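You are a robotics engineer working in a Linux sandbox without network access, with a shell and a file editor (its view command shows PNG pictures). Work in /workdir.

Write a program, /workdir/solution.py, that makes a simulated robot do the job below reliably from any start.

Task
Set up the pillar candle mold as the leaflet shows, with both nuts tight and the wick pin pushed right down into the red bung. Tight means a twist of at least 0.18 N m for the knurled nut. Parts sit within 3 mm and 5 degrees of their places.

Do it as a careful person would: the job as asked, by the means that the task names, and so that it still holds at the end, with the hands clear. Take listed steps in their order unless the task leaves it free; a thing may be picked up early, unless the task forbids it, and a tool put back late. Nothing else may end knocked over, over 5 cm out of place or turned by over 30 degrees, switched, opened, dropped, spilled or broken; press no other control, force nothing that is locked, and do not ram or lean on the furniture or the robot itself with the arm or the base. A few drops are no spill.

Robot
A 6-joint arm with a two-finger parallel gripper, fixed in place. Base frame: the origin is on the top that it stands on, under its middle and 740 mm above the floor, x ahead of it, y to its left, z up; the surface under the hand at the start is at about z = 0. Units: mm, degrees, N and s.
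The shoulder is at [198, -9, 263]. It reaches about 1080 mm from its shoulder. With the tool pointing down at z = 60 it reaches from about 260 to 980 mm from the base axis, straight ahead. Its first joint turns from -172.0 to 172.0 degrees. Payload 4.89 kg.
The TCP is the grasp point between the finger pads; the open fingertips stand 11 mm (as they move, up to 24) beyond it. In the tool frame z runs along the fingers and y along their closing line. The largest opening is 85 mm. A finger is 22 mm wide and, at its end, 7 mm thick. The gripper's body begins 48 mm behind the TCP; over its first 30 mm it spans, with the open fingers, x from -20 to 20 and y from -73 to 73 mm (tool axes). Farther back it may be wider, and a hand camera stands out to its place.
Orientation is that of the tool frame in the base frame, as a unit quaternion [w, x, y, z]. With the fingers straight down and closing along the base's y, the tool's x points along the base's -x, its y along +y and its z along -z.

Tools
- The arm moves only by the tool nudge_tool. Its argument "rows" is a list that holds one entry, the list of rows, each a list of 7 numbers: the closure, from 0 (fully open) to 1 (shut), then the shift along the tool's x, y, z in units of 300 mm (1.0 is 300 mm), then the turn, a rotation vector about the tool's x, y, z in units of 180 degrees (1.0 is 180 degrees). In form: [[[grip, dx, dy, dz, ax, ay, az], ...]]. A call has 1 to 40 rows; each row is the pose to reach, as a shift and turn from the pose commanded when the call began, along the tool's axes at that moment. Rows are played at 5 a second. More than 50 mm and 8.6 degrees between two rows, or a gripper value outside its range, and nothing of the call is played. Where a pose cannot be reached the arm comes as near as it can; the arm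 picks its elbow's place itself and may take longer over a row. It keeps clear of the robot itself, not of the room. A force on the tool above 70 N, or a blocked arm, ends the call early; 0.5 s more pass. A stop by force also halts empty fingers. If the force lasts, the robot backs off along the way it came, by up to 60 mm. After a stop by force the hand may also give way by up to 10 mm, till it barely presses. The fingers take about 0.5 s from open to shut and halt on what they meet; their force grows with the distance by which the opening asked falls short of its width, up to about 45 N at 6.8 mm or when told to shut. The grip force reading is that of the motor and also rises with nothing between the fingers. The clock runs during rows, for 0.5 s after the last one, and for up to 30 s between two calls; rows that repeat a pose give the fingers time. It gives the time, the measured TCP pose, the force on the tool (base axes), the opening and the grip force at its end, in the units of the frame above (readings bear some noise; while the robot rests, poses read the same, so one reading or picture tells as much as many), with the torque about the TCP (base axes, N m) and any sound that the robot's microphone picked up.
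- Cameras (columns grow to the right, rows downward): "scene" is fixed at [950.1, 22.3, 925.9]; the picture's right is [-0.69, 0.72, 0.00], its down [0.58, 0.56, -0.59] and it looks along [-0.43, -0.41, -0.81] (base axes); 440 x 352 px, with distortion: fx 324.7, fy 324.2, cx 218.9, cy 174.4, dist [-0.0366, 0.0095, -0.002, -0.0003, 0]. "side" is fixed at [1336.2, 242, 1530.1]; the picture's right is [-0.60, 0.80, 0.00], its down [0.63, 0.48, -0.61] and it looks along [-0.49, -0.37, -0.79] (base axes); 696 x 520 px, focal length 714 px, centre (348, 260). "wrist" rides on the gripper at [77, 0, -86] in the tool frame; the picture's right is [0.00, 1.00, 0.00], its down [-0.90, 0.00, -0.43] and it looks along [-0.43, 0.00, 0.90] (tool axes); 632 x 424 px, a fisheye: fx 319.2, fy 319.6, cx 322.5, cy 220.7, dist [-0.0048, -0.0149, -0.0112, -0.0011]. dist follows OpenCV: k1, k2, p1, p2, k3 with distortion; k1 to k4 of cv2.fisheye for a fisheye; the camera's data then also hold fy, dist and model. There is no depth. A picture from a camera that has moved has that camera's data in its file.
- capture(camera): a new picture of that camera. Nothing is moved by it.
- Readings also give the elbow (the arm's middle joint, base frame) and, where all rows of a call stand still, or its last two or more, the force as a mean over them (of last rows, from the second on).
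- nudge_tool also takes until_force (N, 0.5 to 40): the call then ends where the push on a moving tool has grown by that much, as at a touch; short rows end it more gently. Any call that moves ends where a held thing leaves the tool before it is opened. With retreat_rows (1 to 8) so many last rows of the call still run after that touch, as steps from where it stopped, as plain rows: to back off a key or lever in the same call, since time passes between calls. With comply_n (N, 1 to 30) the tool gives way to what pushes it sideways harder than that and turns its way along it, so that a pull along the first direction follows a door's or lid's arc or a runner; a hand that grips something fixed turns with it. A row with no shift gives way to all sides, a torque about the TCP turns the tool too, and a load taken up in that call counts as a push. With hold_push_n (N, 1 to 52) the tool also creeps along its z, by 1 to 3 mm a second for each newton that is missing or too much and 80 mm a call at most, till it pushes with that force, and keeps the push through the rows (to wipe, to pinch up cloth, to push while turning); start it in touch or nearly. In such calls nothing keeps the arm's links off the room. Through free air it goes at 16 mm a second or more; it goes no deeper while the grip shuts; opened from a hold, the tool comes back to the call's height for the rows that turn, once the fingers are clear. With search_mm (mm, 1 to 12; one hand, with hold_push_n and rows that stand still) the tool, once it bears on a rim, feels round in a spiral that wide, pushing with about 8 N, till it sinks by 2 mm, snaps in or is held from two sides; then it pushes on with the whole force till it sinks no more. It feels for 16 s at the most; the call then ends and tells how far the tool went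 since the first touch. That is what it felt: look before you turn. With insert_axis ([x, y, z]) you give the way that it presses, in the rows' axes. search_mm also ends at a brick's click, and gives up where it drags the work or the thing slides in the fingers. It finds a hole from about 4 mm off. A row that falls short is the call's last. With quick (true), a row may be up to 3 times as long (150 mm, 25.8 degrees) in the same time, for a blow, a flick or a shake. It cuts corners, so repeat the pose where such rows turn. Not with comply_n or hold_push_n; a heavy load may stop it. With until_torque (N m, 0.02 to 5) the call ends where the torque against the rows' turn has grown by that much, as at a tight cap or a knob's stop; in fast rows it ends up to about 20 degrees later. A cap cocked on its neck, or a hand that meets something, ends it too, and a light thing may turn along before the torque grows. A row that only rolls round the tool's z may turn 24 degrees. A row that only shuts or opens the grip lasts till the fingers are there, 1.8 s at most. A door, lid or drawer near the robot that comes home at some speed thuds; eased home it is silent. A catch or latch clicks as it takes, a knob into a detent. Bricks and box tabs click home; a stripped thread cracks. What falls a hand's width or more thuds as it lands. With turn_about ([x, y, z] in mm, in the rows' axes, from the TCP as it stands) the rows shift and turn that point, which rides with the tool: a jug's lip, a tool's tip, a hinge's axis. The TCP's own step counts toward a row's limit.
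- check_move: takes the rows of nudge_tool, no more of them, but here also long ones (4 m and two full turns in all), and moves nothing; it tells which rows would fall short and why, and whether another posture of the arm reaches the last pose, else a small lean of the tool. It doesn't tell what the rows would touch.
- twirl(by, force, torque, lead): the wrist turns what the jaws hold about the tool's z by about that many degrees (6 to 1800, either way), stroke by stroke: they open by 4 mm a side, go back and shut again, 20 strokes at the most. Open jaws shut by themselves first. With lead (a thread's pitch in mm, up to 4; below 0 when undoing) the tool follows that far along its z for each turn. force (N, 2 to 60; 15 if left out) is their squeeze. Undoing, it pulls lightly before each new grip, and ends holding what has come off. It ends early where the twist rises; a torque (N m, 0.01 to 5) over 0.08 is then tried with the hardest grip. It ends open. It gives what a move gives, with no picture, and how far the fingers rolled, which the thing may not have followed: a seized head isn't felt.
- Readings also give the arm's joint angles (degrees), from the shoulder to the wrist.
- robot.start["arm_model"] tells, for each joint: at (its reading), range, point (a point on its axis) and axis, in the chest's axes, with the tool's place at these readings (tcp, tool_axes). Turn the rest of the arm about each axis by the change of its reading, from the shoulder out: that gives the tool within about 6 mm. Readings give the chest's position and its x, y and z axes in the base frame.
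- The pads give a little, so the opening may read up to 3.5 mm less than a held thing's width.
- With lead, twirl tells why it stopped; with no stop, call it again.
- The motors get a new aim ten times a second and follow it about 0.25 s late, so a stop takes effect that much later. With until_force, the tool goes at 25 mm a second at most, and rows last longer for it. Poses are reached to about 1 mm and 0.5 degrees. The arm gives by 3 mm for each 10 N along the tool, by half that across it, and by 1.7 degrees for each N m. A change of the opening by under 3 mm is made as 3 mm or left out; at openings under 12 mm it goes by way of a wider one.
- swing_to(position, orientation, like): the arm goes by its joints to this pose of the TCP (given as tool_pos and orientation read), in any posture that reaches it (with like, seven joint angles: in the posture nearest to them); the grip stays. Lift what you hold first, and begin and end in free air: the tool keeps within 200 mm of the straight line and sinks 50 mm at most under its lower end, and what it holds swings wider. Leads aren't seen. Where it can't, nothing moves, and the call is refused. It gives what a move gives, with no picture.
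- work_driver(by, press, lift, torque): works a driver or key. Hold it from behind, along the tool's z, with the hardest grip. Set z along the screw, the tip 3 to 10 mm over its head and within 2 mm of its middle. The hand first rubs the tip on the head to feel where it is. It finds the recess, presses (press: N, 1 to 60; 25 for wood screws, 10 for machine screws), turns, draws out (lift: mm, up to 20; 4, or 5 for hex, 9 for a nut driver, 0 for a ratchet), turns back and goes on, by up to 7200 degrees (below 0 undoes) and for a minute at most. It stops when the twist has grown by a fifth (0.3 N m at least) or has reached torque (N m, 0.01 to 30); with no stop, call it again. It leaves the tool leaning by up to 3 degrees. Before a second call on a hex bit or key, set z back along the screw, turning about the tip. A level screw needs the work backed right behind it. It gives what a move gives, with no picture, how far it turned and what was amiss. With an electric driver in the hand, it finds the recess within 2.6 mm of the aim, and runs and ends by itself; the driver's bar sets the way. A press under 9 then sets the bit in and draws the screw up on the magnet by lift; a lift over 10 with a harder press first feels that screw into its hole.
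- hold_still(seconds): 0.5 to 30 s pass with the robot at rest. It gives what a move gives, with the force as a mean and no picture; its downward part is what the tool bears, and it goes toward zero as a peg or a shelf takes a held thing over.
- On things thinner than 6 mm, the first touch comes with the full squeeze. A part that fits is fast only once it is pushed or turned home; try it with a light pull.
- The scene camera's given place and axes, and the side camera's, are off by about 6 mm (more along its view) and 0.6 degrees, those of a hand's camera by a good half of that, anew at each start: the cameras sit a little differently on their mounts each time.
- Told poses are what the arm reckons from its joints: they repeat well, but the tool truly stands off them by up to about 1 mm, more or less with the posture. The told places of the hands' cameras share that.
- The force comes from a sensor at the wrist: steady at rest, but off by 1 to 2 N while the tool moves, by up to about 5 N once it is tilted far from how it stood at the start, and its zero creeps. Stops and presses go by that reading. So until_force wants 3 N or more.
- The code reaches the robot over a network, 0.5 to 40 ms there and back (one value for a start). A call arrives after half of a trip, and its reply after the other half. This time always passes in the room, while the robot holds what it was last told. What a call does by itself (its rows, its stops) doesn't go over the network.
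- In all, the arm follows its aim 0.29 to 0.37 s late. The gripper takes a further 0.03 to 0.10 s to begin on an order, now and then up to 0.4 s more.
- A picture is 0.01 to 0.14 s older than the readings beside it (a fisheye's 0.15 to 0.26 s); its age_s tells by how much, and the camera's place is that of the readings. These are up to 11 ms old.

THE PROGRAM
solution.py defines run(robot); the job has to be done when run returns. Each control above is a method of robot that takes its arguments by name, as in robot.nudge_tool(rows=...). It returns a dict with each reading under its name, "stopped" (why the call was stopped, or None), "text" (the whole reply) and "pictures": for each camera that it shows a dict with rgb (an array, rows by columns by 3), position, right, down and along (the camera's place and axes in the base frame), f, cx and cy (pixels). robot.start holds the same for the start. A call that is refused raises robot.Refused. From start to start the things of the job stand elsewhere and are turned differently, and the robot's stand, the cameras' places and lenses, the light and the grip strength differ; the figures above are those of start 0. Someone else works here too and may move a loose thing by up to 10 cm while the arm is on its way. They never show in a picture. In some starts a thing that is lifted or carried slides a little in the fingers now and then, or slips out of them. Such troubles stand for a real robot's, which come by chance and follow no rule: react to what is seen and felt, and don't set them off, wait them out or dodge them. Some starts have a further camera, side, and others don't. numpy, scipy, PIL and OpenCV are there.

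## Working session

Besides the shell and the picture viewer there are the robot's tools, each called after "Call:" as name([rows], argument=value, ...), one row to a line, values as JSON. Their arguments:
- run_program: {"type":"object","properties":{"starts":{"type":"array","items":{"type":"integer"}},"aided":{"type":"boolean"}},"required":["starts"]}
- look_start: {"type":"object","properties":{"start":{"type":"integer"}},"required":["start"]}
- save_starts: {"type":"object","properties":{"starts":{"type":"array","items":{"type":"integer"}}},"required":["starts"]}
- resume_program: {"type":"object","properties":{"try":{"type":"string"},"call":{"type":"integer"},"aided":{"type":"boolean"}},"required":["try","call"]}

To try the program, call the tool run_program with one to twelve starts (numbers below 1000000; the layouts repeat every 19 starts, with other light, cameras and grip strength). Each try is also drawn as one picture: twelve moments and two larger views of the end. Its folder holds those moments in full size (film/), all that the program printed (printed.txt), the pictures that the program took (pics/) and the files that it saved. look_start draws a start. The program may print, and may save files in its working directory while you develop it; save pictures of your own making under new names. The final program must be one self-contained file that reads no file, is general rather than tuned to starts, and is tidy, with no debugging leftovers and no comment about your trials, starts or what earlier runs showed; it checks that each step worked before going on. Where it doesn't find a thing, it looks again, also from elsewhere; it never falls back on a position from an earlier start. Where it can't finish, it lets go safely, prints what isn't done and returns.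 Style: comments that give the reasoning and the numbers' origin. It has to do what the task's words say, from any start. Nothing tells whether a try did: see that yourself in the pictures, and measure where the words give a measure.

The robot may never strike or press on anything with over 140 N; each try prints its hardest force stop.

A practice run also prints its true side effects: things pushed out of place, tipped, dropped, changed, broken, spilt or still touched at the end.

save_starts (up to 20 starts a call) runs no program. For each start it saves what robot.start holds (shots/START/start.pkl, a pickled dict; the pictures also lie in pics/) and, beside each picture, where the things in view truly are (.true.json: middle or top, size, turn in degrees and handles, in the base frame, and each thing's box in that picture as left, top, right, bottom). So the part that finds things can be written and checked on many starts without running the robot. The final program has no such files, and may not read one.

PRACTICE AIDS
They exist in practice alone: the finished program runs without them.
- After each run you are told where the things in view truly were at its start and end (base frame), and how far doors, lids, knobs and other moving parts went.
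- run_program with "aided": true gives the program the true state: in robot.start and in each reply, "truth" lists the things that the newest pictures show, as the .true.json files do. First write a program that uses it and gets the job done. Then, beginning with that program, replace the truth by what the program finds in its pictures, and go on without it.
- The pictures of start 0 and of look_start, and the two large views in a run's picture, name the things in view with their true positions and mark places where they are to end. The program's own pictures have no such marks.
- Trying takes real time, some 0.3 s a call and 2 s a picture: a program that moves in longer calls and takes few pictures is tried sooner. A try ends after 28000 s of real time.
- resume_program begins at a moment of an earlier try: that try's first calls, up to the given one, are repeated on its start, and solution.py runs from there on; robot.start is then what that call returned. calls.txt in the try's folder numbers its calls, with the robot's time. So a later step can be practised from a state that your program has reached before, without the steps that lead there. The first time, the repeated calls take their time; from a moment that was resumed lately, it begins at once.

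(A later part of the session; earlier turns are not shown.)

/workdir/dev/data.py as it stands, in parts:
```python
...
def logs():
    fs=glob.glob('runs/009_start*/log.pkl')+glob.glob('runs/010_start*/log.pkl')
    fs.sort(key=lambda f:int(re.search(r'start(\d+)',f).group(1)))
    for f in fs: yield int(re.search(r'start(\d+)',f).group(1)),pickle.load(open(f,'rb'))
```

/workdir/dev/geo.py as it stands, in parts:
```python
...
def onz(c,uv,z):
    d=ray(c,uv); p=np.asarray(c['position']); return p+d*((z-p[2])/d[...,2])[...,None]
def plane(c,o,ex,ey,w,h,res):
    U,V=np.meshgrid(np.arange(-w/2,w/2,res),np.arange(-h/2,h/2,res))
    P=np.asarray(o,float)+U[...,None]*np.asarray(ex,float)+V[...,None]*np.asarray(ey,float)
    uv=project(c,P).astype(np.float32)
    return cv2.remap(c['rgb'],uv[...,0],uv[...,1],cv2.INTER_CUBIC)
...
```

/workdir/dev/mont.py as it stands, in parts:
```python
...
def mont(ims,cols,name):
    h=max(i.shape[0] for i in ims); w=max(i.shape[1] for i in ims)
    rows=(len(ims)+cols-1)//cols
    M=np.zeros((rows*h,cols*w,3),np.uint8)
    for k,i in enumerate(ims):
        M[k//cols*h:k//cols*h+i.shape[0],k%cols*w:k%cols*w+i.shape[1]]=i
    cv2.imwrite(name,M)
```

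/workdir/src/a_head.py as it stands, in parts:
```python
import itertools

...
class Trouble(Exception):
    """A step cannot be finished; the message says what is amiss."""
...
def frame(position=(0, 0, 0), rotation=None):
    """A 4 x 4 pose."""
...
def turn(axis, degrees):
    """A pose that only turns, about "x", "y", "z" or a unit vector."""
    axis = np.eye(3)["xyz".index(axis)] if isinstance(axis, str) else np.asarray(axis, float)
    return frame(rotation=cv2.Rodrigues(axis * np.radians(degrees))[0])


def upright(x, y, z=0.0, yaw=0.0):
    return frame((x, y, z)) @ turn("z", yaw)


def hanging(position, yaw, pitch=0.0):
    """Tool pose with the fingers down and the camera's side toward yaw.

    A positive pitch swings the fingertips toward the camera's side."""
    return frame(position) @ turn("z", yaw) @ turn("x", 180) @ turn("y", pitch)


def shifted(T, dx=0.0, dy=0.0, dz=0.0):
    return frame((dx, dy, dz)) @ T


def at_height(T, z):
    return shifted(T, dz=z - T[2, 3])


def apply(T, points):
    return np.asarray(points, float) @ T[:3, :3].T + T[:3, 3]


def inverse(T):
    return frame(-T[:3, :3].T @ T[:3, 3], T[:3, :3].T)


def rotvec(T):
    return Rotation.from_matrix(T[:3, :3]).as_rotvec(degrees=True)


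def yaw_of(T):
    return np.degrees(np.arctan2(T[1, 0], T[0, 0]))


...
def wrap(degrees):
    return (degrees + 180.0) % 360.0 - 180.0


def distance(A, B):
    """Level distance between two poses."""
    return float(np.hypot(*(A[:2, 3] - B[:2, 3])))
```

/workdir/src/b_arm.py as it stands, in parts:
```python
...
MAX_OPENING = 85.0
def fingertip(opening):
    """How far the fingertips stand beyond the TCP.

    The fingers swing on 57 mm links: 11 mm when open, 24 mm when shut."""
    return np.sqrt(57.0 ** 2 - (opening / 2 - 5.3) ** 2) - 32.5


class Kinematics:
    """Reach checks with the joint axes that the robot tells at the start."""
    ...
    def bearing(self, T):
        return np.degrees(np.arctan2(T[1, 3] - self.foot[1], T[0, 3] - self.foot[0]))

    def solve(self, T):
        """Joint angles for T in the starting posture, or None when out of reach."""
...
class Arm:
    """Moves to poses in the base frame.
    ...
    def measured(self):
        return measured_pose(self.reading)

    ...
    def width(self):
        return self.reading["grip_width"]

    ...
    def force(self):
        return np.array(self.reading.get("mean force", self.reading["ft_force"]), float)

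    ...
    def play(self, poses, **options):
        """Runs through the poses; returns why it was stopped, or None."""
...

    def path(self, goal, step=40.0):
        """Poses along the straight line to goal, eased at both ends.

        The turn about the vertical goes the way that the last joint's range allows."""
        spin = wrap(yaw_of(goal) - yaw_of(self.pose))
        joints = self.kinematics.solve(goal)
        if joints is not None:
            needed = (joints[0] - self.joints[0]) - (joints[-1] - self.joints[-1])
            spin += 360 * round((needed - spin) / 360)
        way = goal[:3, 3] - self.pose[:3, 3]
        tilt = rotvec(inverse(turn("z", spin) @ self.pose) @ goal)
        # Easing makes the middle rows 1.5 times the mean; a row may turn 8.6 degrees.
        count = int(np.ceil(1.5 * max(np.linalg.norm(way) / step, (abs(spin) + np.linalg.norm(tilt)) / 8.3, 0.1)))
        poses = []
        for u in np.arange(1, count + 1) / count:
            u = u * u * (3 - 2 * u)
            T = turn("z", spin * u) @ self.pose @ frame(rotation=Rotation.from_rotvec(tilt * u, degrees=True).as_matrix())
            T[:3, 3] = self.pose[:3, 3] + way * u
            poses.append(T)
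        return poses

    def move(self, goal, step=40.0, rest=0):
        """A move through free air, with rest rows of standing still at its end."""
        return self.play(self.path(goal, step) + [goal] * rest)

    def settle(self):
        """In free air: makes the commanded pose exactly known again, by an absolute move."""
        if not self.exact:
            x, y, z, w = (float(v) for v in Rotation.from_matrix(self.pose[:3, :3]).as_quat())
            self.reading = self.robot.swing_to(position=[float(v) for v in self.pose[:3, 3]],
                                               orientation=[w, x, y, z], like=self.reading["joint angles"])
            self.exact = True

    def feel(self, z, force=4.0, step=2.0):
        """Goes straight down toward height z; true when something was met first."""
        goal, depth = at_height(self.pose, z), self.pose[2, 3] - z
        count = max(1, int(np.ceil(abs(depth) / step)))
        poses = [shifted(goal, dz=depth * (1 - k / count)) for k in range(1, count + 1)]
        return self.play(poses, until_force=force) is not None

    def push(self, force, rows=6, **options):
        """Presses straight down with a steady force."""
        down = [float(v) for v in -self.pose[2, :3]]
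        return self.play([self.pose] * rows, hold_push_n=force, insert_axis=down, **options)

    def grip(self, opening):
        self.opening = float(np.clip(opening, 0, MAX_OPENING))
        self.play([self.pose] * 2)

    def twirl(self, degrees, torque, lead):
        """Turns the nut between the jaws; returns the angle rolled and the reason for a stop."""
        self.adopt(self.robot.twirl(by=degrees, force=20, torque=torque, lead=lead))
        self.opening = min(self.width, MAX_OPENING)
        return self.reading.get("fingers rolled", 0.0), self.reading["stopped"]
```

View /workdir/tmp/a.png

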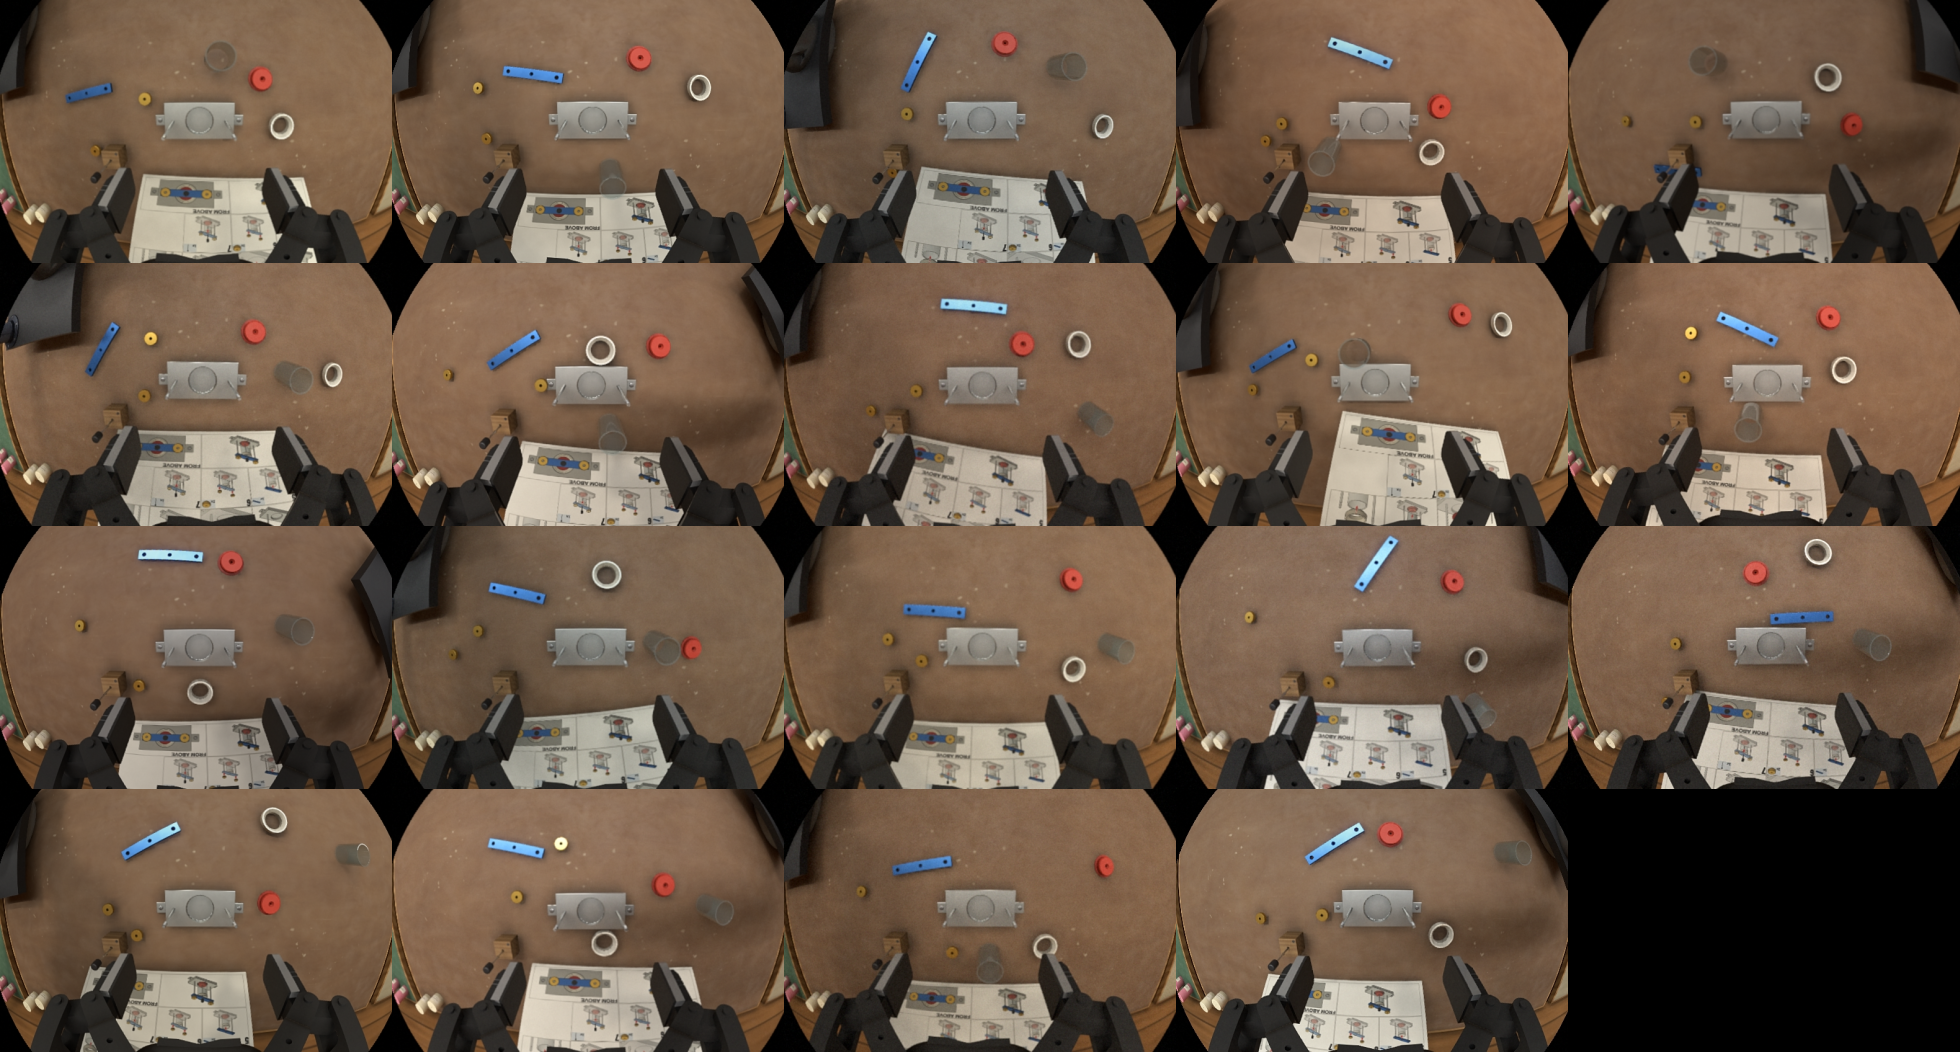

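View /workdir/tmp/b.png

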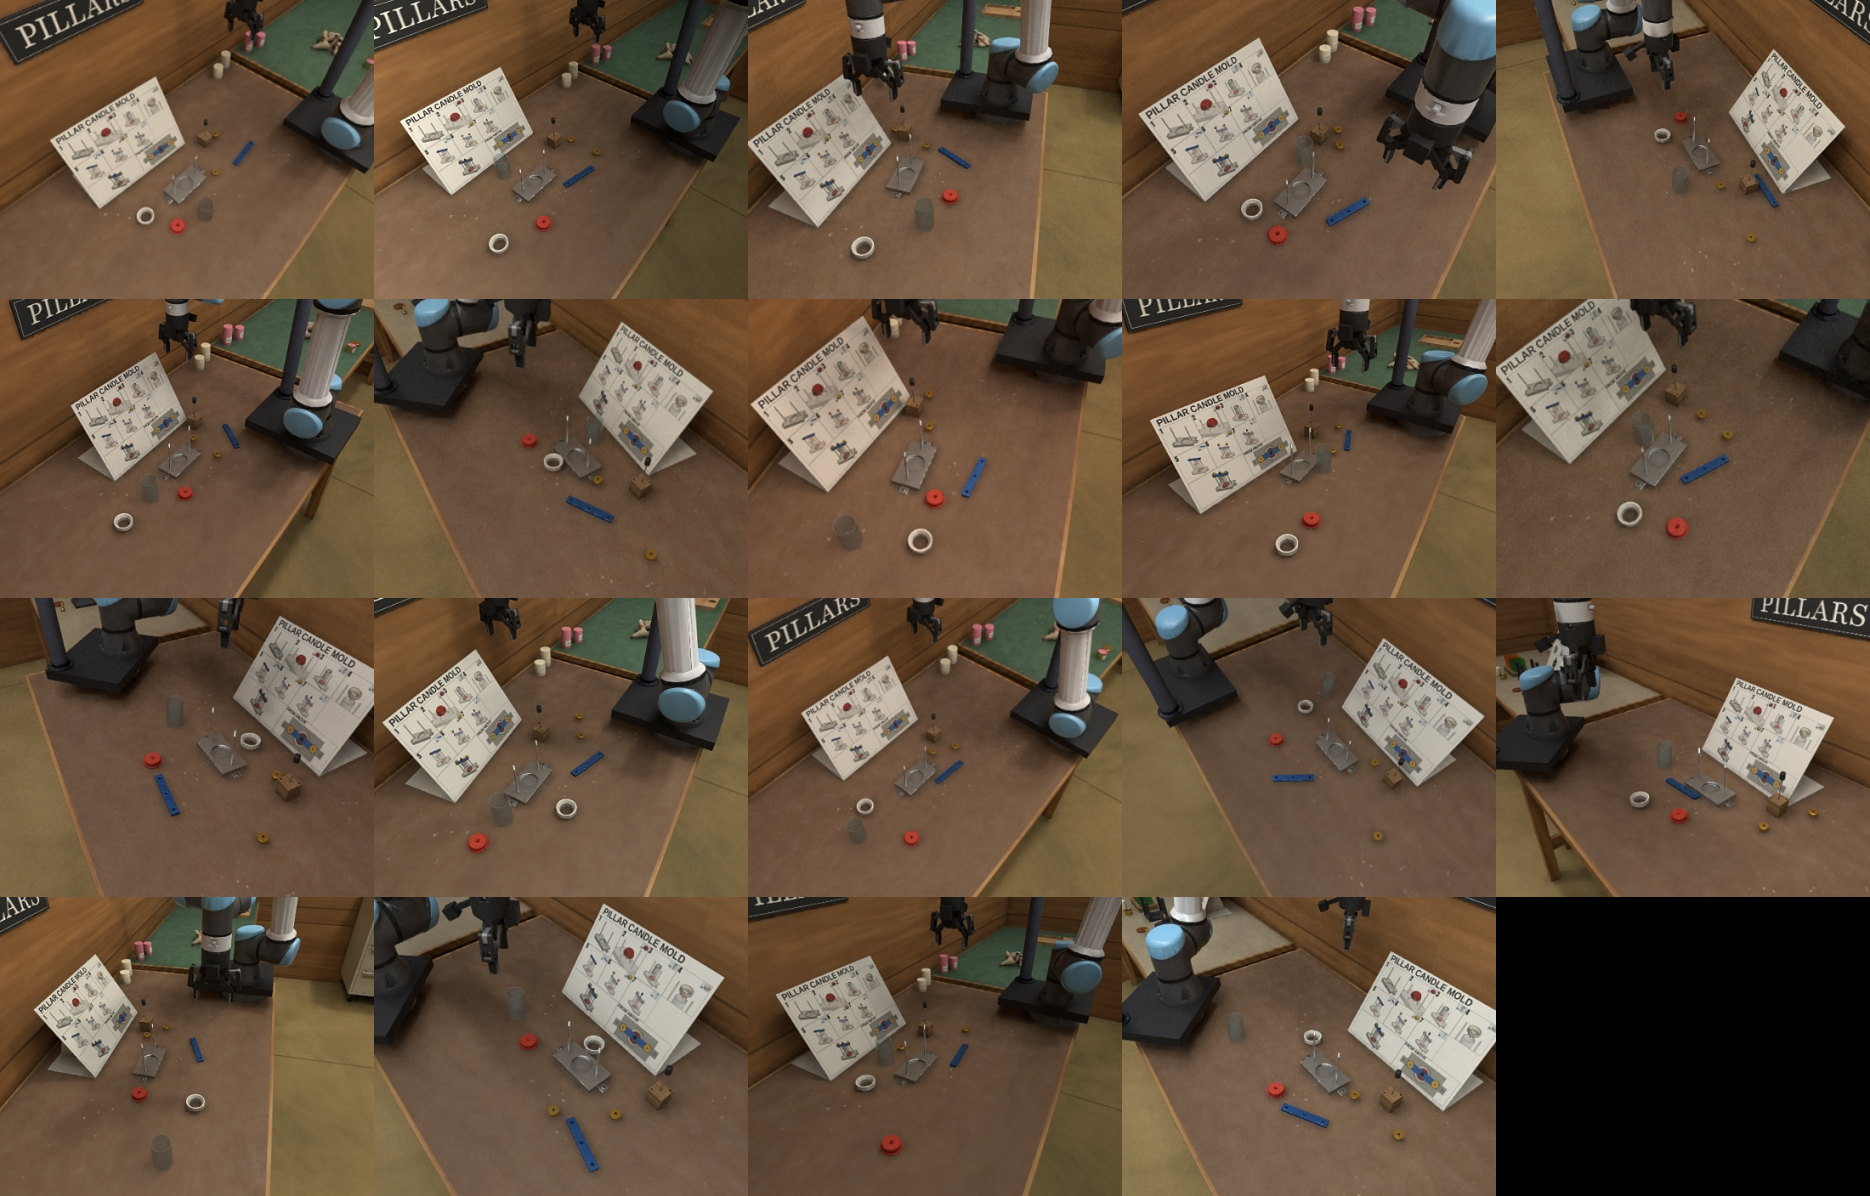

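```bash
cd /workdir && df -h . | tail -1 && ls runs/010_start360 runs/010_start360/pics | head -30 && cat runs/010_start360/pics/$(ls runs/010_start360/pics | grep json | head -1) && du -sh runs/010_start360 && cat > tmp/v1.py <<'E'
import sys; sys.path.insert(0,'dev')
from geo import *; from mont import mont; from data import logs
ims=[]
for s,log in logs():
    c=log['start']['pictures']['scene']; p=onz(c,np.array([c['cx'],c['cy']]),0)
    print(s,np.round((np.linalg.inv(log['plate'])@np.r_[p,1])[:2]), end=' ')
    if s in(40,100,360):
        k={40:'s2',100:'s2',360:'s0'}[s]
        c=log[k]['pictures']['wrist']
        for z in (0,50):
            im=plane(c,(100,0,z),(1,0,0),(0,-1,0),600,600,1.5)[:,:,::-1]
            im=(255*(im/255.)**.6).astype(np.uint8).copy()
            for g in range(-200,400,100):
                cv2.line(im,(int((g+200)/1.5),0),(int((g+200)/1.5),400),(0,255,0)); cv2.line(im,(0,int((g+200)/1.5)),(400,int((g+200)/1.5)),(0,255,0))
            ims.append(im)
mont(ims,4,'tmp/a.png')
E
python3 tmp/v1.py
```

```text
/dev/vda        252G  2.1G   80G   3% /
runs/010_start360:
calls.txt
film
film.png
log.pkl
pics
printed.txt
solution.py

runs/010_start360/pics:
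000_scene.json
000_scene.png
000_side.json
000_side.png
000_wrist.json
000_wrist.png
005_wrist.json
005_wrist.png
007_wrist.json
007_wrist.png
010_wrist.json
010_wrist.png
013_wrist.json
013_wrist.png
017_wrist.json
017_wrist.png
019_wrist.json
019_wrist.png
022_wrist.json
022_wrist.png
{"position": [650.4, -879.3, 774.7], "right": [0.9863, 0.1653, 0.0], "down": [0.1132, -0.6756, -0.7285], "along": [-0.1204, 0.7185, -0.685], "f": 398.2, "cx": 218.9, "cy": 174.4, "fy": 397.6, "dist": [-0.0366, 0.0095, -0.002, -0.0003, 0], "model": "radial", "age_s": 0.026}24M	runs/010_start360
0 [139. 110.] 20 [191.  37.] 40 [167. -44.] 60 [156.  91.] 80 [-62. -36.] 100 [94. 41.] 120 [-76. -23.] 140 [ 84. -35.] 160 [109.  38.] 180 [ 87. -27.] 200 [-91. -78.] 220 [206.  -1.] 240 [175.  61.] 260 [-69. -72.] 280 [-278.  116.] 300 [ 125. -128.] 320 [-98.  10.] 340 [162.  10.] 360 [-139.   32.] 
```

View /workdir/tmp/a.png

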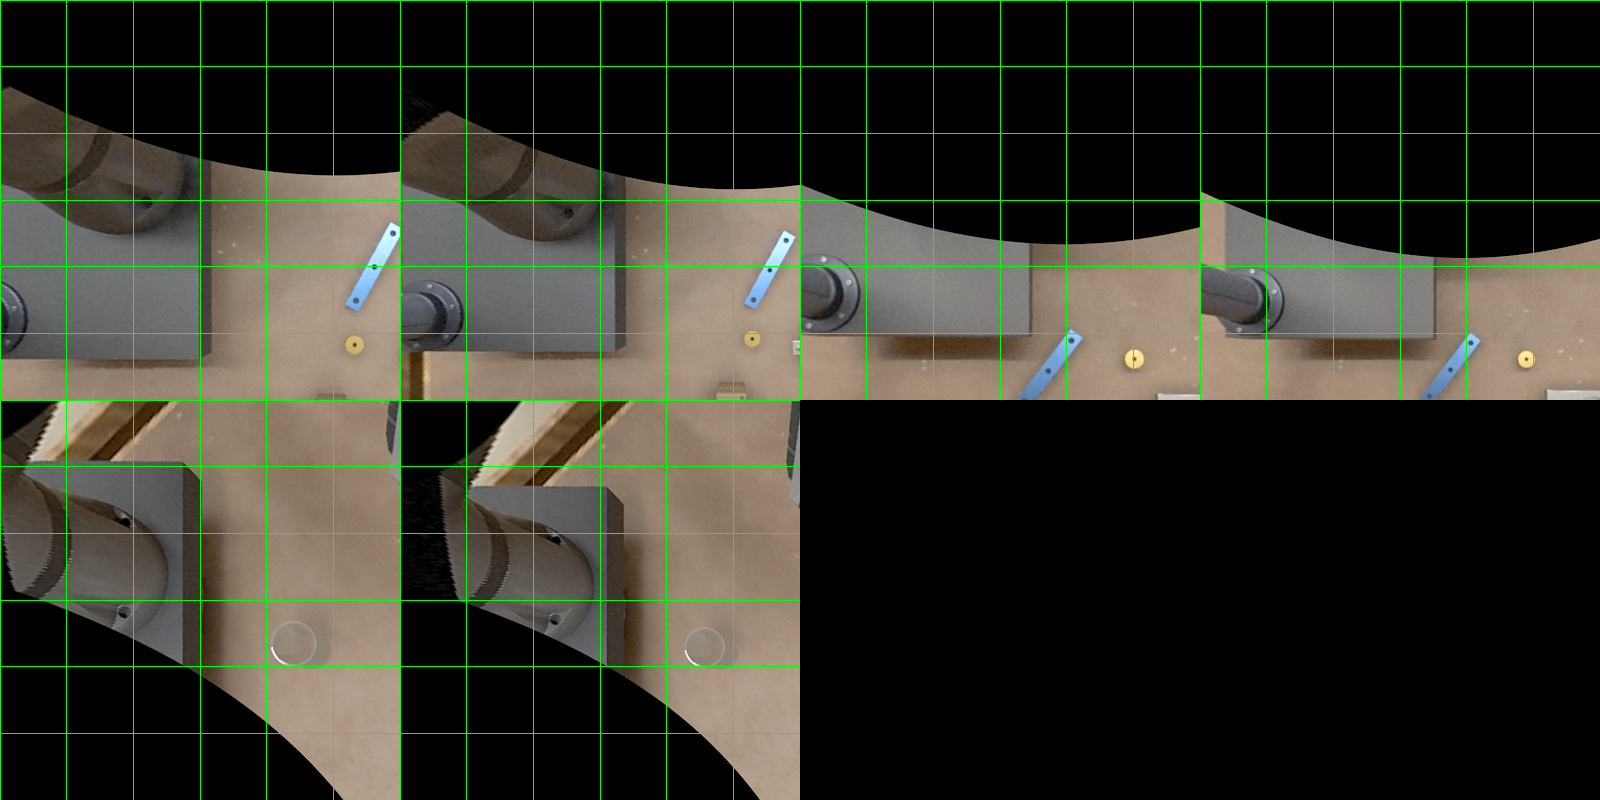

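```bash
cd /workdir && cat > src/c_world.py <<'E'
# ---------------------------------------------------------------- the things
# Sizes are in mm, measured on the parts. A part's frame stands at the middle
# of its foot, with z up and, for the bar, x along it.

PLATE_TOP = 16.0
STUD_SPAN = 56.0
STUD_TOP = 140.0


@dataclass(frozen=True)
class Kind:
    name: str
    height: float
    radius: float        # the widest half width
    width: float         # across the faces that the pads take
    tip: float           # height of the fingertips over the foot when it is held
    squeeze: float       # the opening asked for to hold it
    entry: float         # height of the foot when it first meets what takes it
    seat: float          # height of the foot in the finished mold
    length: float = 0.0  # of the bar; the other parts are round


BUNG = Kind("bung", 18, 28, 47.4, 9.5, 38, PLATE_TOP, 8)
TUBE = Kind("tube", 90, 27, 54, 66, 46, 26, 12)
COLLAR = Kind("collar", 22, 29, 58, 9.5, 52, 102, 94)
BAR = Kind("bar", 10, 11, 22, 2.5, 0, STUD_TOP, 116, 138)
NUT = Kind("nut", 16, 14, 28, 4.5, 0, STUD_TOP, 126)
PIN = Kind("pin", 135, 8, 16, 118, 0, 126, 13)
PIN_FOOT = 6.0  # in its holder


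def box_gap(points, pose, half_length, half_width, height):
    """Distance from points to a box that stands on pose."""
    local = apply(inverse(pose), points) - [0, 0, height / 2]
    over = np.abs(local) - [half_length, half_width, height / 2]
    return np.linalg.norm(np.maximum(over, 0), axis=-1) + np.minimum(over.max(axis=-1), 0)


def post_gap(points, pose, radius, height):
    """Distance from points to a cylinder that stands on pose."""
    local = apply(inverse(pose), points)
    over = np.stack([np.hypot(local[..., 0], local[..., 1]) - radius,
                     np.abs(local[..., 2] - height / 2) - height / 2], -1)
    return np.linalg.norm(np.maximum(over, 0), axis=-1) + np.minimum(over.max(axis=-1), 0)


def tent_gap(points, pose):
    """Distance from points to the leaflet, a tent 420 wide, 193 deep and 265 high."""
    local = apply(inverse(pose), points)
    slope = (np.abs(local[..., 1]) * 265 + (local[..., 2] - 265) * 96.5) / np.hypot(265, 96.5)
    return np.maximum(np.maximum(slope, local[..., 2] - 265), np.abs(local[..., 0]) - 210)


class Part:
    def __init__(self, kind, pose):
        self.kind, self.pose, self.fitted = kind, pose, False

    def gap(self, points):
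        kind = self.kind
        if kind is BAR:
            return box_gap(points, self.pose, kind.length / 2, kind.radius, kind.height)
        return post_gap(points, self.pose, kind.radius, kind.height)

    def hull(self):
        """Points on its outline, in its own frame."""
        kind = self.kind
        if kind is BAR:
            ring = [(x, y) for x in np.linspace(-69, 69, 11) for y in (-11, 11)]
        else:
            ring = circle(kind.radius, 0, 12)[:, :2]
        return np.array([(x, y, z) for x, y in ring for z in np.linspace(0, kind.height, 2 + kind.height // 30)])


def circle(radius, z, count):
    angles = np.arange(count) * 2 * np.pi / count
    return np.c_[radius * np.cos(angles), radius * np.sin(angles), np.full(count, float(z))]


class World:
    """What is known of the table: the fixed things' poses and the loose parts."""

    def __init__(self):
        self.plate = self.holder = self.leaflet = None
        self.parts = []

    def on_plate(self, along, z):
        return self.plate @ frame((along, 0, z))

    def fixed_gap(self, points):
        gaps = [box_gap(points, frame((-20, -25)), 180, 195, 110)]  # the robot's stand
        if self.plate is not None:
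            gaps += [box_gap(points, self.plate, 75, 40, PLATE_TOP), box_gap(points, self.plate, 97, 11, 7)]
            gaps += [post_gap(points, self.on_plate(along, 0), 3, STUD_TOP) for along in (-STUD_SPAN, STUD_SPAN)]
        if self.holder is not None:
            gaps.append(box_gap(points, self.holder, 23, 23, 42))
        if self.leaflet is not None:
            # It is light and only roughly located, so it counts as 8 mm larger.
            gaps.append(tent_gap(points, self.leaflet) - 8)
        return np.min(gaps, axis=0)

    def gap(self, points, ignore=()):
        """Distance from each point to the nearest thing on the table."""
        return np.min([self.fixed_gap(points)] + [p.gap(points) for p in self.parts if p not in ignore], axis=0)


def hand_hull(opening):
    """Points on the outside of the hand and wrist, in the tool frame."""
    half, tip = opening / 2, fingertip(opening)
    # One finger's back, from its tip over the outer joints to the body: y, z and half width.
    back = np.array([(half + 7, tip, 11), (half + 9, tip - 20, 11), (half + 15, tip - 36, 11),
                     (half + 31, tip - 46, 14), (max(half + 33, 58), tip - 62, 18),
                     (max(half + 28, 64), -66, 20), (60, -92, 20), (38, -100, 20)])
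    back = np.concatenate([np.linspace(a, b, 3, endpoint=False) for a, b in zip(back, back[1:])])
    finger = [(x * w, y, z) for y, z, w in back for x in (-1, -0.33, 0.33, 1)]
    finger += [(x, half, z) for x in (-11, 0, 11) for z in (tip, tip - 18)]
    camera = itertools.product((40, 64, 82, 100), (-15, 0, 15), (-78, -115))
    plug = itertools.product((-40, -55), (-20, 0, 20), (-85, -135))
    body = [circle(radius, z, 16) for radius, z in ((20, -50), (38, -88), (40, -130), (45, -165), (62, -197))]
    return np.concatenate([finger, np.array(finger) * [1, -1, 1], list(camera), list(plug), *body])


E
sed -i 's/^import itertools$/import itertools\nfrom dataclasses import dataclass/' src/a_head.py
cat > src/e_job.py <<'E'
# ---------------------------------------------------------------- the job

@dataclass
class Plan:
    """How a part is taken and set down: the tool's yaw at both ends, and its hold."""
    pick_yaw: float
    place_yaw: float
    pitch: float
    offset: float   # from the bar's middle, along the tool's x
    opening: float

    def tool(self, kind, pose, yaw):
        """The tool's pose that holds a part standing at pose."""
        # A leaning pad's lower corner dips by 11 mm * sin(pitch).
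        lift = 11 * abs(np.sin(np.radians(self.pitch)))
        pads = upright(*pose[:3, 3], yaw) @ frame((self.offset, 0, kind.tip + lift))
        return hanging(pads[:3, 3], yaw, self.pitch) @ frame((0, 0, -fingertip(kind.width)))


class Slipped(Trouble):
    """The part is no longer held as it was taken; it has to be found and taken anew."""


class Job:
    def __init__(self, robot):
        self.arm = Arm(robot)
        self.world = World()
        self.eyes = Eyes(robot, self.arm, self.world)
        self.reach = self.arm.kinematics.solve
        self.held = None   # the part between the fingers
        self.hold = None   # its pose in the tool frame

    # -------- moving about

    def clearance(self, poses, opening=None, ignore=()):
        """The least distance from the hand, with what it holds, to anything else, for each pose."""
        hull = hand_hull(self.arm.opening if opening is None else opening)
        if self.held:
            hull = np.r_[hand_hull(self.held.kind.width), apply(self.hold, self.held.hull())]
        points = np.array([apply(T, hull) for T in poses])
        return self.world.gap(points, (self.held, *ignore)).min(axis=1)

    def travel(self, goal, rest=2):
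        """Goes up, across and down to goal, no higher than it takes to clear everything."""
        arm = self.arm
        arm.settle()
        low = max(arm.pose[2, 3], goal[2, 3])
        ends = min(self.clearance([arm.pose, goal]))
        for z in np.arange(low, 420, 15):
            way = arm.path(at_height(goal, z), 12, at_height(arm.pose, z))
            if min(self.clearance(way)) >= (20 if z > low else min(20, ends - 1)):
                break
        legs = [at_height(arm.pose, z), at_height(goal, z), goal]
        poses, here = [], arm.pose
        for leg in legs:
            leg = self.within_reach(leg) if leg is not goal else leg
            if not np.allclose(leg, here, atol=0.05):
                poses += arm.path(leg, 40, here)
                here = leg
        stopped = arm.play(poses + [goal] * max(rest, not poses))
        log('travel', np.round(goal[:3, 3]), 'z', z, stopped, quiet=not stopped)
        if stopped and self.held:
            raise Slipped(f"the {self.held.kind.name} was lost on the way")
        if stopped or distance(arm.pose, goal) > 3:
            raise Trouble(f"the arm did not get to {np.round(goal[:3, 3])}: {stopped}")

    def within_reach(self, T):
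        """T, or the nearest pose toward the middle of the arm's range that it reaches."""
        outward = T[:2, 3] - self.arm.kinematics.foot
        step = 10 * outward / np.linalg.norm(outward) * (-1 if np.linalg.norm(outward) > 550 else 1)
        for k in range(40):
            if self.reach(shifted(T, *(k * step))) is not None:
                return shifted(T, *(k * step))
        return T

    # -------- planning

    def plan(self, part, goal):
        """The roomiest hold that the arm reaches both where the part is and at goal."""
        kind, options = part.kind, []
        picks = yaw_of(part.pose) + np.arange(0, 360, 180 if kind is BAR else 10)
        places = yaw_of(goal) + np.arange(0, 360, 180 if kind is BAR else 15)
        offsets = (0, -15, 15, -30, 30) if kind is BAR else (0,)
        for pitch, offset, spare in itertools.product((0, -8, 8, -16, 16, -25, 25), offsets, (14, 8)):
            plan = Plan(0, 0, pitch, offset, kind.width + spare)
            ends = []
            for pose, yaws, opening in ((part.pose, picks, plan.opening), (goal, places, kind.width + 8)):
                tools = [plan.tool(kind, pose, yaw) for yaw in yaws]
                points = np.array([apply(T, hand_hull(opening)) for T in tools])
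                # The fingertips come close to what the part rests on; that is meant.
                gaps = self.world.gap(points, [part])
                if pose is goal:
                    gaps = np.where(points[..., 2] < pose[2, 3] + kind.tip + 12, np.maximum(gaps, 12), gaps)
                gaps = gaps.min(axis=1)
                costs = 100 / np.clip(gaps, 0.1, 25) + 2 * self.hidden(tools, pose, part)
                # The camera toward the base leaves the last joint free to turn both ways.
                costs += np.abs(wrap(yaws - self.arm.kinematics.bearing(pose) - 180)) / 90
                ends.append([(c, yaw, T) for c, g, yaw, T in zip(costs, gaps, yaws, tools) if g > 1.5])
            if all(ends):
                ends = [sorted(end, key=lambda option: option[0]) for end in ends]
                own = abs(pitch) / 2 + abs(offset) / 5 + (14 - spare) / 2
                options.append((own + ends[0][0][0] + ends[1][0][0], own, plan, ends))
        best = (np.inf, None)
        for least, own, plan, ends in sorted(options, key=lambda option: option[0]):
            if least >= best[0]:
                break
            found = [next(((c, yaw) for c, yaw, T in end if self.reachable(T)), None) for end in ends]
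            if all(found) and own + found[0][0] + found[1][0] < best[0]:
                plan.pick_yaw, plan.place_yaw = found[0][1], found[1][1]
                best = (own + found[0][0] + found[1][0], plan)
        log('plan', kind.name, round(best[0], 1), best[1])
        return best[1]

    def reachable(self, T):
        return self.reach(T) is not None and self.reach(shifted(T, dz=90)) is not None

    def hidden(self, tools, pose, part):
        """For each tool pose, whether something stands between the raised camera and the part."""
        cameras = np.array([apply(shifted(T, dz=45), (77, 0, -86)) for T in tools])
        target = apply(pose, (0, 0, part.kind.height))
        sight = target + np.linspace(0.1, 1, 16)[:, None] * (cameras[:, None] - target)
        return self.world.gap(sight, [part]).min(axis=1) < 8

    # -------- taking a part

    def fetch(self, part, goal):
        """Takes the part and lifts it; returns the plan that it is held by."""
        arm, kind = self.arm, part.kind
        for _ in range(8):
            plan = self.plan(part, goal)
            if plan is None:
                raise Trouble(f"there is no room to take the {kind.name}")
            arm.opening = plan.opening
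            planned = part.pose
            # A look from high up guards the way down, a look from close by aims the hand.
            for rise in (110, kind.height - kind.tip + 22):
                self.travel(self.within_reach(shifted(self.pick_pose(plan, part, planned), dz=rise)))
                seen = self.eyes.update(part)
                if not seen or distance(part.pose, planned) > 8:
                    break
            else:
                pick = self.pick_pose(plan, part, planned)
                if self.clearance([pick], ignore=[part])[0] > 1 and self.take(part, pick):
                    return plan
                continue
            if not seen:
                self.search(part)
        raise Trouble(f"the {kind.name} could not be taken")

    def pick_pose(self, plan, part, planned):
        spin = wrap(2 * (yaw_of(part.pose) - yaw_of(planned))) / 2 if part.kind is BAR else 0
        return plan.tool(part.kind, part.pose, plan.pick_yaw + spin)

    def take(self, part, pick):
        arm, kind = self.arm, part.kind
        arm.move(at_height(pick, arm.pose[2, 3]))
        if not arm.feel(pick[2, 3], 5, 5):
            opening = arm.opening
            arm.grip(kind.squeeze)
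            log('grip', kind.name, arm.width, arm.reading['grasp_force'])
            if self.gripping(kind):
                self.held = part
                self.hold = inverse(pick) @ upright(*part.pose[:3, 3], yaw_of(pick))
                return True
            arm.grip(opening)
        log('take failed', arm.pose[2, 3] - pick[2, 3])
        arm.move(shifted(pick, dz=kind.height - kind.tip + 22))
        return False

    def gripping(self, kind):
        # The pads give up to 3.5 mm, the bung's rubber some more.
        least = kind.squeeze + 1 if kind is BUNG else kind.width - 5
        return least < self.arm.width < kind.width + 2

    def check_hold(self):
        """Measures how the part sits in the fingers."""
        kind = self.held.kind
        hold = self.eyes.in_hand(self.held, self.hold) if self.gripping(kind) else None
        if hold is None:
            raise Slipped(f"the {kind.name} slipped out")
        self.hold = hold

    def carry(self, plan, goal):
        """Brings the held part over goal, its foot 12 mm over where it first meets something."""
        kind = self.held.kind
        above = upright(*goal[:2, 3], kind.entry + 12, plan.place_yaw)
        self.travel(at_height(above, max(above[2, 3], STUD_TOP + 15)) @ inverse(self.hold))
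        self.check_hold()
        self.travel(above @ inverse(self.hold))
        self.check_hold()
        self.arm.move(above @ inverse(self.hold), rest=1)

    def foot(self):
        """Height of the held part's foot."""
        return (self.arm.measured @ self.hold)[2, 3]

    def lower(self, z, force=4.0, step=2.0):
        """Lowers the held part's foot to z; true when it met something first."""
        return self.arm.feel(z - (self.arm.pose @ self.hold)[2, 3] + self.arm.pose[2, 3], force, step)

    def release(self):
        arm, part = self.arm, self.held
        part.pose = arm.measured @ self.hold
        arm.grip(part.kind.width + 8)
        self.held = None

    def rise(self, by):
        self.arm.move(shifted(self.arm.pose, dz=by))
        self.arm.settle()

    # -------- the steps

    def fit(self, part, along=0.0):
        kind = part.kind
        goal = self.world.on_plate(along, kind.seat)
        for _ in range(5):
            try:
                plan = self.fetch(part, goal)
                if kind is PIN:
                    self.rise(50)
                self.carry(plan, goal)
                getattr(self, "seat_" + kind.name)(part, goal, plan)
                part.pose, part.fitted = goal, True
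                return
            except Slipped as slip:
                log('SLIP', slip, self.arm.reading.get('heard'), np.round(self.arm.pose[:3, 3]), self.arm.width)
                self.held = None
                self.arm.grip(MAX_OPENING)
                self.search(part)
        raise Trouble(f"the {kind.name} kept slipping")

    def press(self, point, yaw, opening, top, force):
        """Presses with the fingertips over point, where something stands about top high.

        Returns the height at which it stands afterwards."""
        arm, tip = self.arm, fingertip(opening)
        arm.grip(opening)
        arm.move(hanging((*point[:2], arm.pose[2, 3]), yaw))
        arm.feel(top + tip - 3, 4, 4)
        before = arm.measured[2, 3] - tip
        arm.push(force, 12)
        pressed = arm.measured[2, 3] - tip + 0.3 * arm.force[2]
        log('press', round(before, 1), round(pressed, 1), 'want', top, arm.force)
        self.rise(0.3 * force + 12)
        return pressed

    def seat_bung(self, part, goal, plan):
        arm = self.arm
        met = self.lower(BUNG.seat - 1, 8)
        log('bung foot', met, self.foot(), arm.force)
        self.release()
        self.rise(25)
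        self.eyes.note()
        self.press(goal[:2, 3], plan.place_yaw, 0, BUNG.seat + BUNG.height, 48)
        self.eyes.note()

    def seat_tube(self, part, goal, plan):
        arm = self.arm
        met = self.lower(TUBE.seat - 1, 12)
        log('tube foot', met, self.foot(), arm.force)
        self.release()
        self.rise(40)
        self.eyes.note()
        self.press(goal[:2, 3], plan.place_yaw, 44, TUBE.seat + TUBE.height, 48)
        self.eyes.note()

    def seat_collar(self, part, goal, plan):
        arm = self.arm
        met = self.lower(COLLAR.seat - 1, 6)
        log('collar foot', met, self.foot(), arm.force)
        self.release()
        self.rise(30)
        self.eyes.note()
        self.press(goal[:2, 3], plan.place_yaw, 48, COLLAR.seat + COLLAR.height, 15)
        self.eyes.note()

    def seat_bar(self, part, goal, plan):
        arm = self.arm
        met = self.lower(BAR.seat - 1, 6, 3)
        log('bar foot', met, self.foot(), arm.force)
        if self.foot() > BAR.entry - 3:
            arm.push(8, 10, search_mm=4)
            self.lower(BAR.seat - 1, 6, 3)
            log('bar foot', met, self.foot(), arm.force)
        self.release()
        self.rise(45)
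        self.eyes.note()

    def seat_nut(self, part, goal, plan):
        arm = self.arm
        met = self.lower(128, 5)
        log('nut foot', met, self.foot(), arm.force)
        if self.foot() > 135:
            arm.push(8, 10, search_mm=4)
            log('nut foot', met, self.foot(), arm.force)
        self.release()
        self.rise(30)
        self.eyes.note()
        self.screw(goal, plan.place_yaw, 132, 1950 if not any(p.fitted and p.kind is NUT for p in self.world.parts) else 2400)

    def screw(self, goal, yaw, foot, degrees):
        arm = self.arm
        arm.opening = NUT.width + 10
        tool = hanging((*goal[:2, 3], foot + NUT.tip + fingertip(NUT.width)), yaw)
        self.travel(shifted(tool, dz=25), 0)
        arm.feel(tool[2, 3], 5, 5)
        done, stopped = 0, None
        while degrees - done > 30 and not stopped:
            rolled, stopped = arm.twirl(min(degrees - done, 1800), 0.3, 1.0)
            done += abs(rolled)
            log('twirl', rolled, stopped, arm.pose[2, 3], arm.reading.get('heard'))
        self.rise(30)
        self.eyes.note()
        return done, stopped

    def seat_pin(self, part, goal, plan):
        arm = self.arm
        met = self.lower(PIN.seat - 1, 18, 4)
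        log('pin foot', met, self.foot(), arm.force)
        self.release()
        self.rise(40)
        self.eyes.note()
        self.press(goal[:2, 3], plan.place_yaw, 0, PIN.seat + PIN.height, 46)
        self.eyes.note()

    def search(self, part):
        self.eyes.search(part)

    def run(self):
        self.eyes.survey(self)
        of = lambda kind: [p for p in self.world.parts if p.kind is kind]
        for kind in (BUNG, TUBE, COLLAR, BAR):
            self.fit(of(kind)[0])
        for nut, along in zip(of(NUT), (-STUD_SPAN, STUD_SPAN)):
            self.fit(nut, along)
        for along in (-STUD_SPAN, STUD_SPAN, -STUD_SPAN):
            goal = self.world.on_plate(along, NUT.seat)
            self.screw(goal, self.arm.kinematics.bearing(goal) + 180, NUT.seat, 720)
        self.fit(of(PIN)[0])
        self.rise(60)


def run(robot):
    job = Job(robot)
    try:
        job.run()
    except Trouble as trouble:
        print("Not done:", trouble)
E
python3 - <<'E'
import re
s=open('/workdir/src/b_arm.py').read()
old=s[s.index('    def path(self'):s.index('    def move(self')]
new='''    def path(self, goal, step=40.0, begin=None):
        """Poses along the straight line to goal, eased at both ends.

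        The turn about the vertical goes the way that the last joint's range allows."""
        begin = self.pose if begin is None else begin
        spin = wrap(yaw_of(goal) - yaw_of(begin))
        swing = wrap(self.kinematics.bearing(goal) - self.kinematics.bearing(begin))
        spin += 360 * round((self.kinematics.roll(begin) + swing - spin - self.kinematics.roll(goal)) / 360)
        way = goal[:3, 3] - begin[:3, 3]
        tilt = rotvec(inverse(turn("z", spin) @ begin) @ goal)
        # Easing makes the middle rows 1.5 times the mean; a row may turn 8.6 degrees.
        count = int(np.ceil(1.5 * max(np.linalg.norm(way) / step, (abs(spin) + np.linalg.norm(tilt)) / 8.3, 0.1)))
        poses = []
        for u in np.arange(1, count + 1) / count:
            u = u * u * (3 - 2 * u)
            T = turn("z", spin * u) @ begin @ frame(rotation=Rotation.from_rotvec(tilt * u, degrees=True).as_matrix())
            T[:3, 3] = begin[:3, 3] + way * u
            poses.append(T)
        return poses

'''
s=s.replace(old,new)
open('/workdir/src/b_arm.py','w').write(s)
E
python3 - <<'E'
import pickle,numpy as np
exec(open('/workdir/src/a_head.py').read()); exec(open('/workdir/src/b_arm.py').read())
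st=pickle.load(open('/workdir/shots/0/start.pkl','rb')); K=Kinematics(st)
print(K.home,K.range,K.foot)
for p in [(600,-300,100),(300,-100,100),(260,-75,100),(850,-300,100),(200,-800,200)]:
    for yaw in (0,90,170,-100):
      for pitch in (0,20):
        T=hanging(p,yaw,pitch); j=K.solve(T)
        if j is not None: print(p,yaw,pitch,np.round(j),round(wrap(K.bearing(T)+180-yaw)), round(j[0]-K.bearing(T),1))
E
```

```text
[-93.7   -2.7  103.93 101.25  90.   -93.69] [[-170.  170.]
 [ -95.  112.]
 [   2.  164.]
 [ -66.  273.]
 [-170.  170.]
 [-175.  175.]] [60.   0.1]
(600, -300, 100) 0 0 [-42.  32. 103. 135.  90. 138.] 151 -12.5
(600, -300, 100) 0 20 [-47.  30. 116. 160.  75. 134.] 151 -18.4
(600, -300, 100) 90 0 [-42.  32. 103. 135.  90.  48.] 61 -12.5
(600, -300, 100) 90 20 [-47.  36.  94. 115.  77.  41.] 61 -18.0
(600, -300, 100) 170 0 [-42.  32. 103. 135.  90. -32.] -19 -12.5
(600, -300, 100) 170 20 [-38.  40.  86. 108.  99. -26.] -19 -8.9
(600, -300, 100) -100 0 [ -42.   32.  103.  135.   90. -122.] -109 -12.5
(600, -300, 100) -100 20 [ -34.   34.  107.  150.  108. -116.] -109 -5.4
(300, -100, 100) 0 0 [-54. -10. 160. 150.  90. 126.] 157 -31.0
(300, -100, 100) 90 0 [-54. -10. 160. 150.  90.  36.] 67 -31.1
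(300, -100, 100) 90 20 [-64.  -5. 152. 129.  81.  25.] 67 -41.1
(300, -100, 100) 170 0 [-54. -10. 160. 150.  90. -44.] -13 -31.0
(300, -100, 100) 170 20 [-43.   1. 146. 131. 101. -31.] -13 -20.1
(300, -100, 100) -100 0 [ -54.  -10.  160.  150.   90. -134.] -103 -31.0
(260, -75, 100) 90 20 [-70. -16. 158. 124.  83.  19.] 69 -49.5
(260, -75, 100) 170 20 [-45.  -6. 153. 131. 101. -33.] -11 -24.0
(850, -300, 100) 0 0 [-30.  60.  51. 110.  90. 150.] 159 -9.1
(850, -300, 100) 0 20 [-33.  53.  72. 142.  79. 149.] 159 -12.2
(850, -300, 100) 90 0 [-30.  60.  51. 110.  90.  60.] 69 -9.1
(850, -300, 100) 90 20 [-35.  66.  37.  91.  74.  54.] 69 -13.8
(850, -300, 100) 170 0 [-30.  60.  51. 110.  90. -20.] -11 -9.1
(850, -300, 100) -100 0 [ -30.   60.   51.  110.   90. -110.] -101 -9.1
(850, -300, 100) -100 20 [ -24.   59.   55.  119.  109. -105.] -101 -3.6
(200, -800, 200) 0 0 [-90.  49.  55. 105.  90.  90.] 100 -9.5
(200, -800, 200) 0 20 [-96.  48.  59. 105.  70.  84.] 100 -15.5
(200, -800, 200) 90 0 [-90.  49.  55. 105.  90.   0.] 10 -9.5
(200, -800, 200) 170 0 [-90.  49.  55. 105.  90. -80.] -70 -9.5
(200, -800, 200) 170 20 [-84.  55.  45.  94. 109. -73.] -70 -3.8
```

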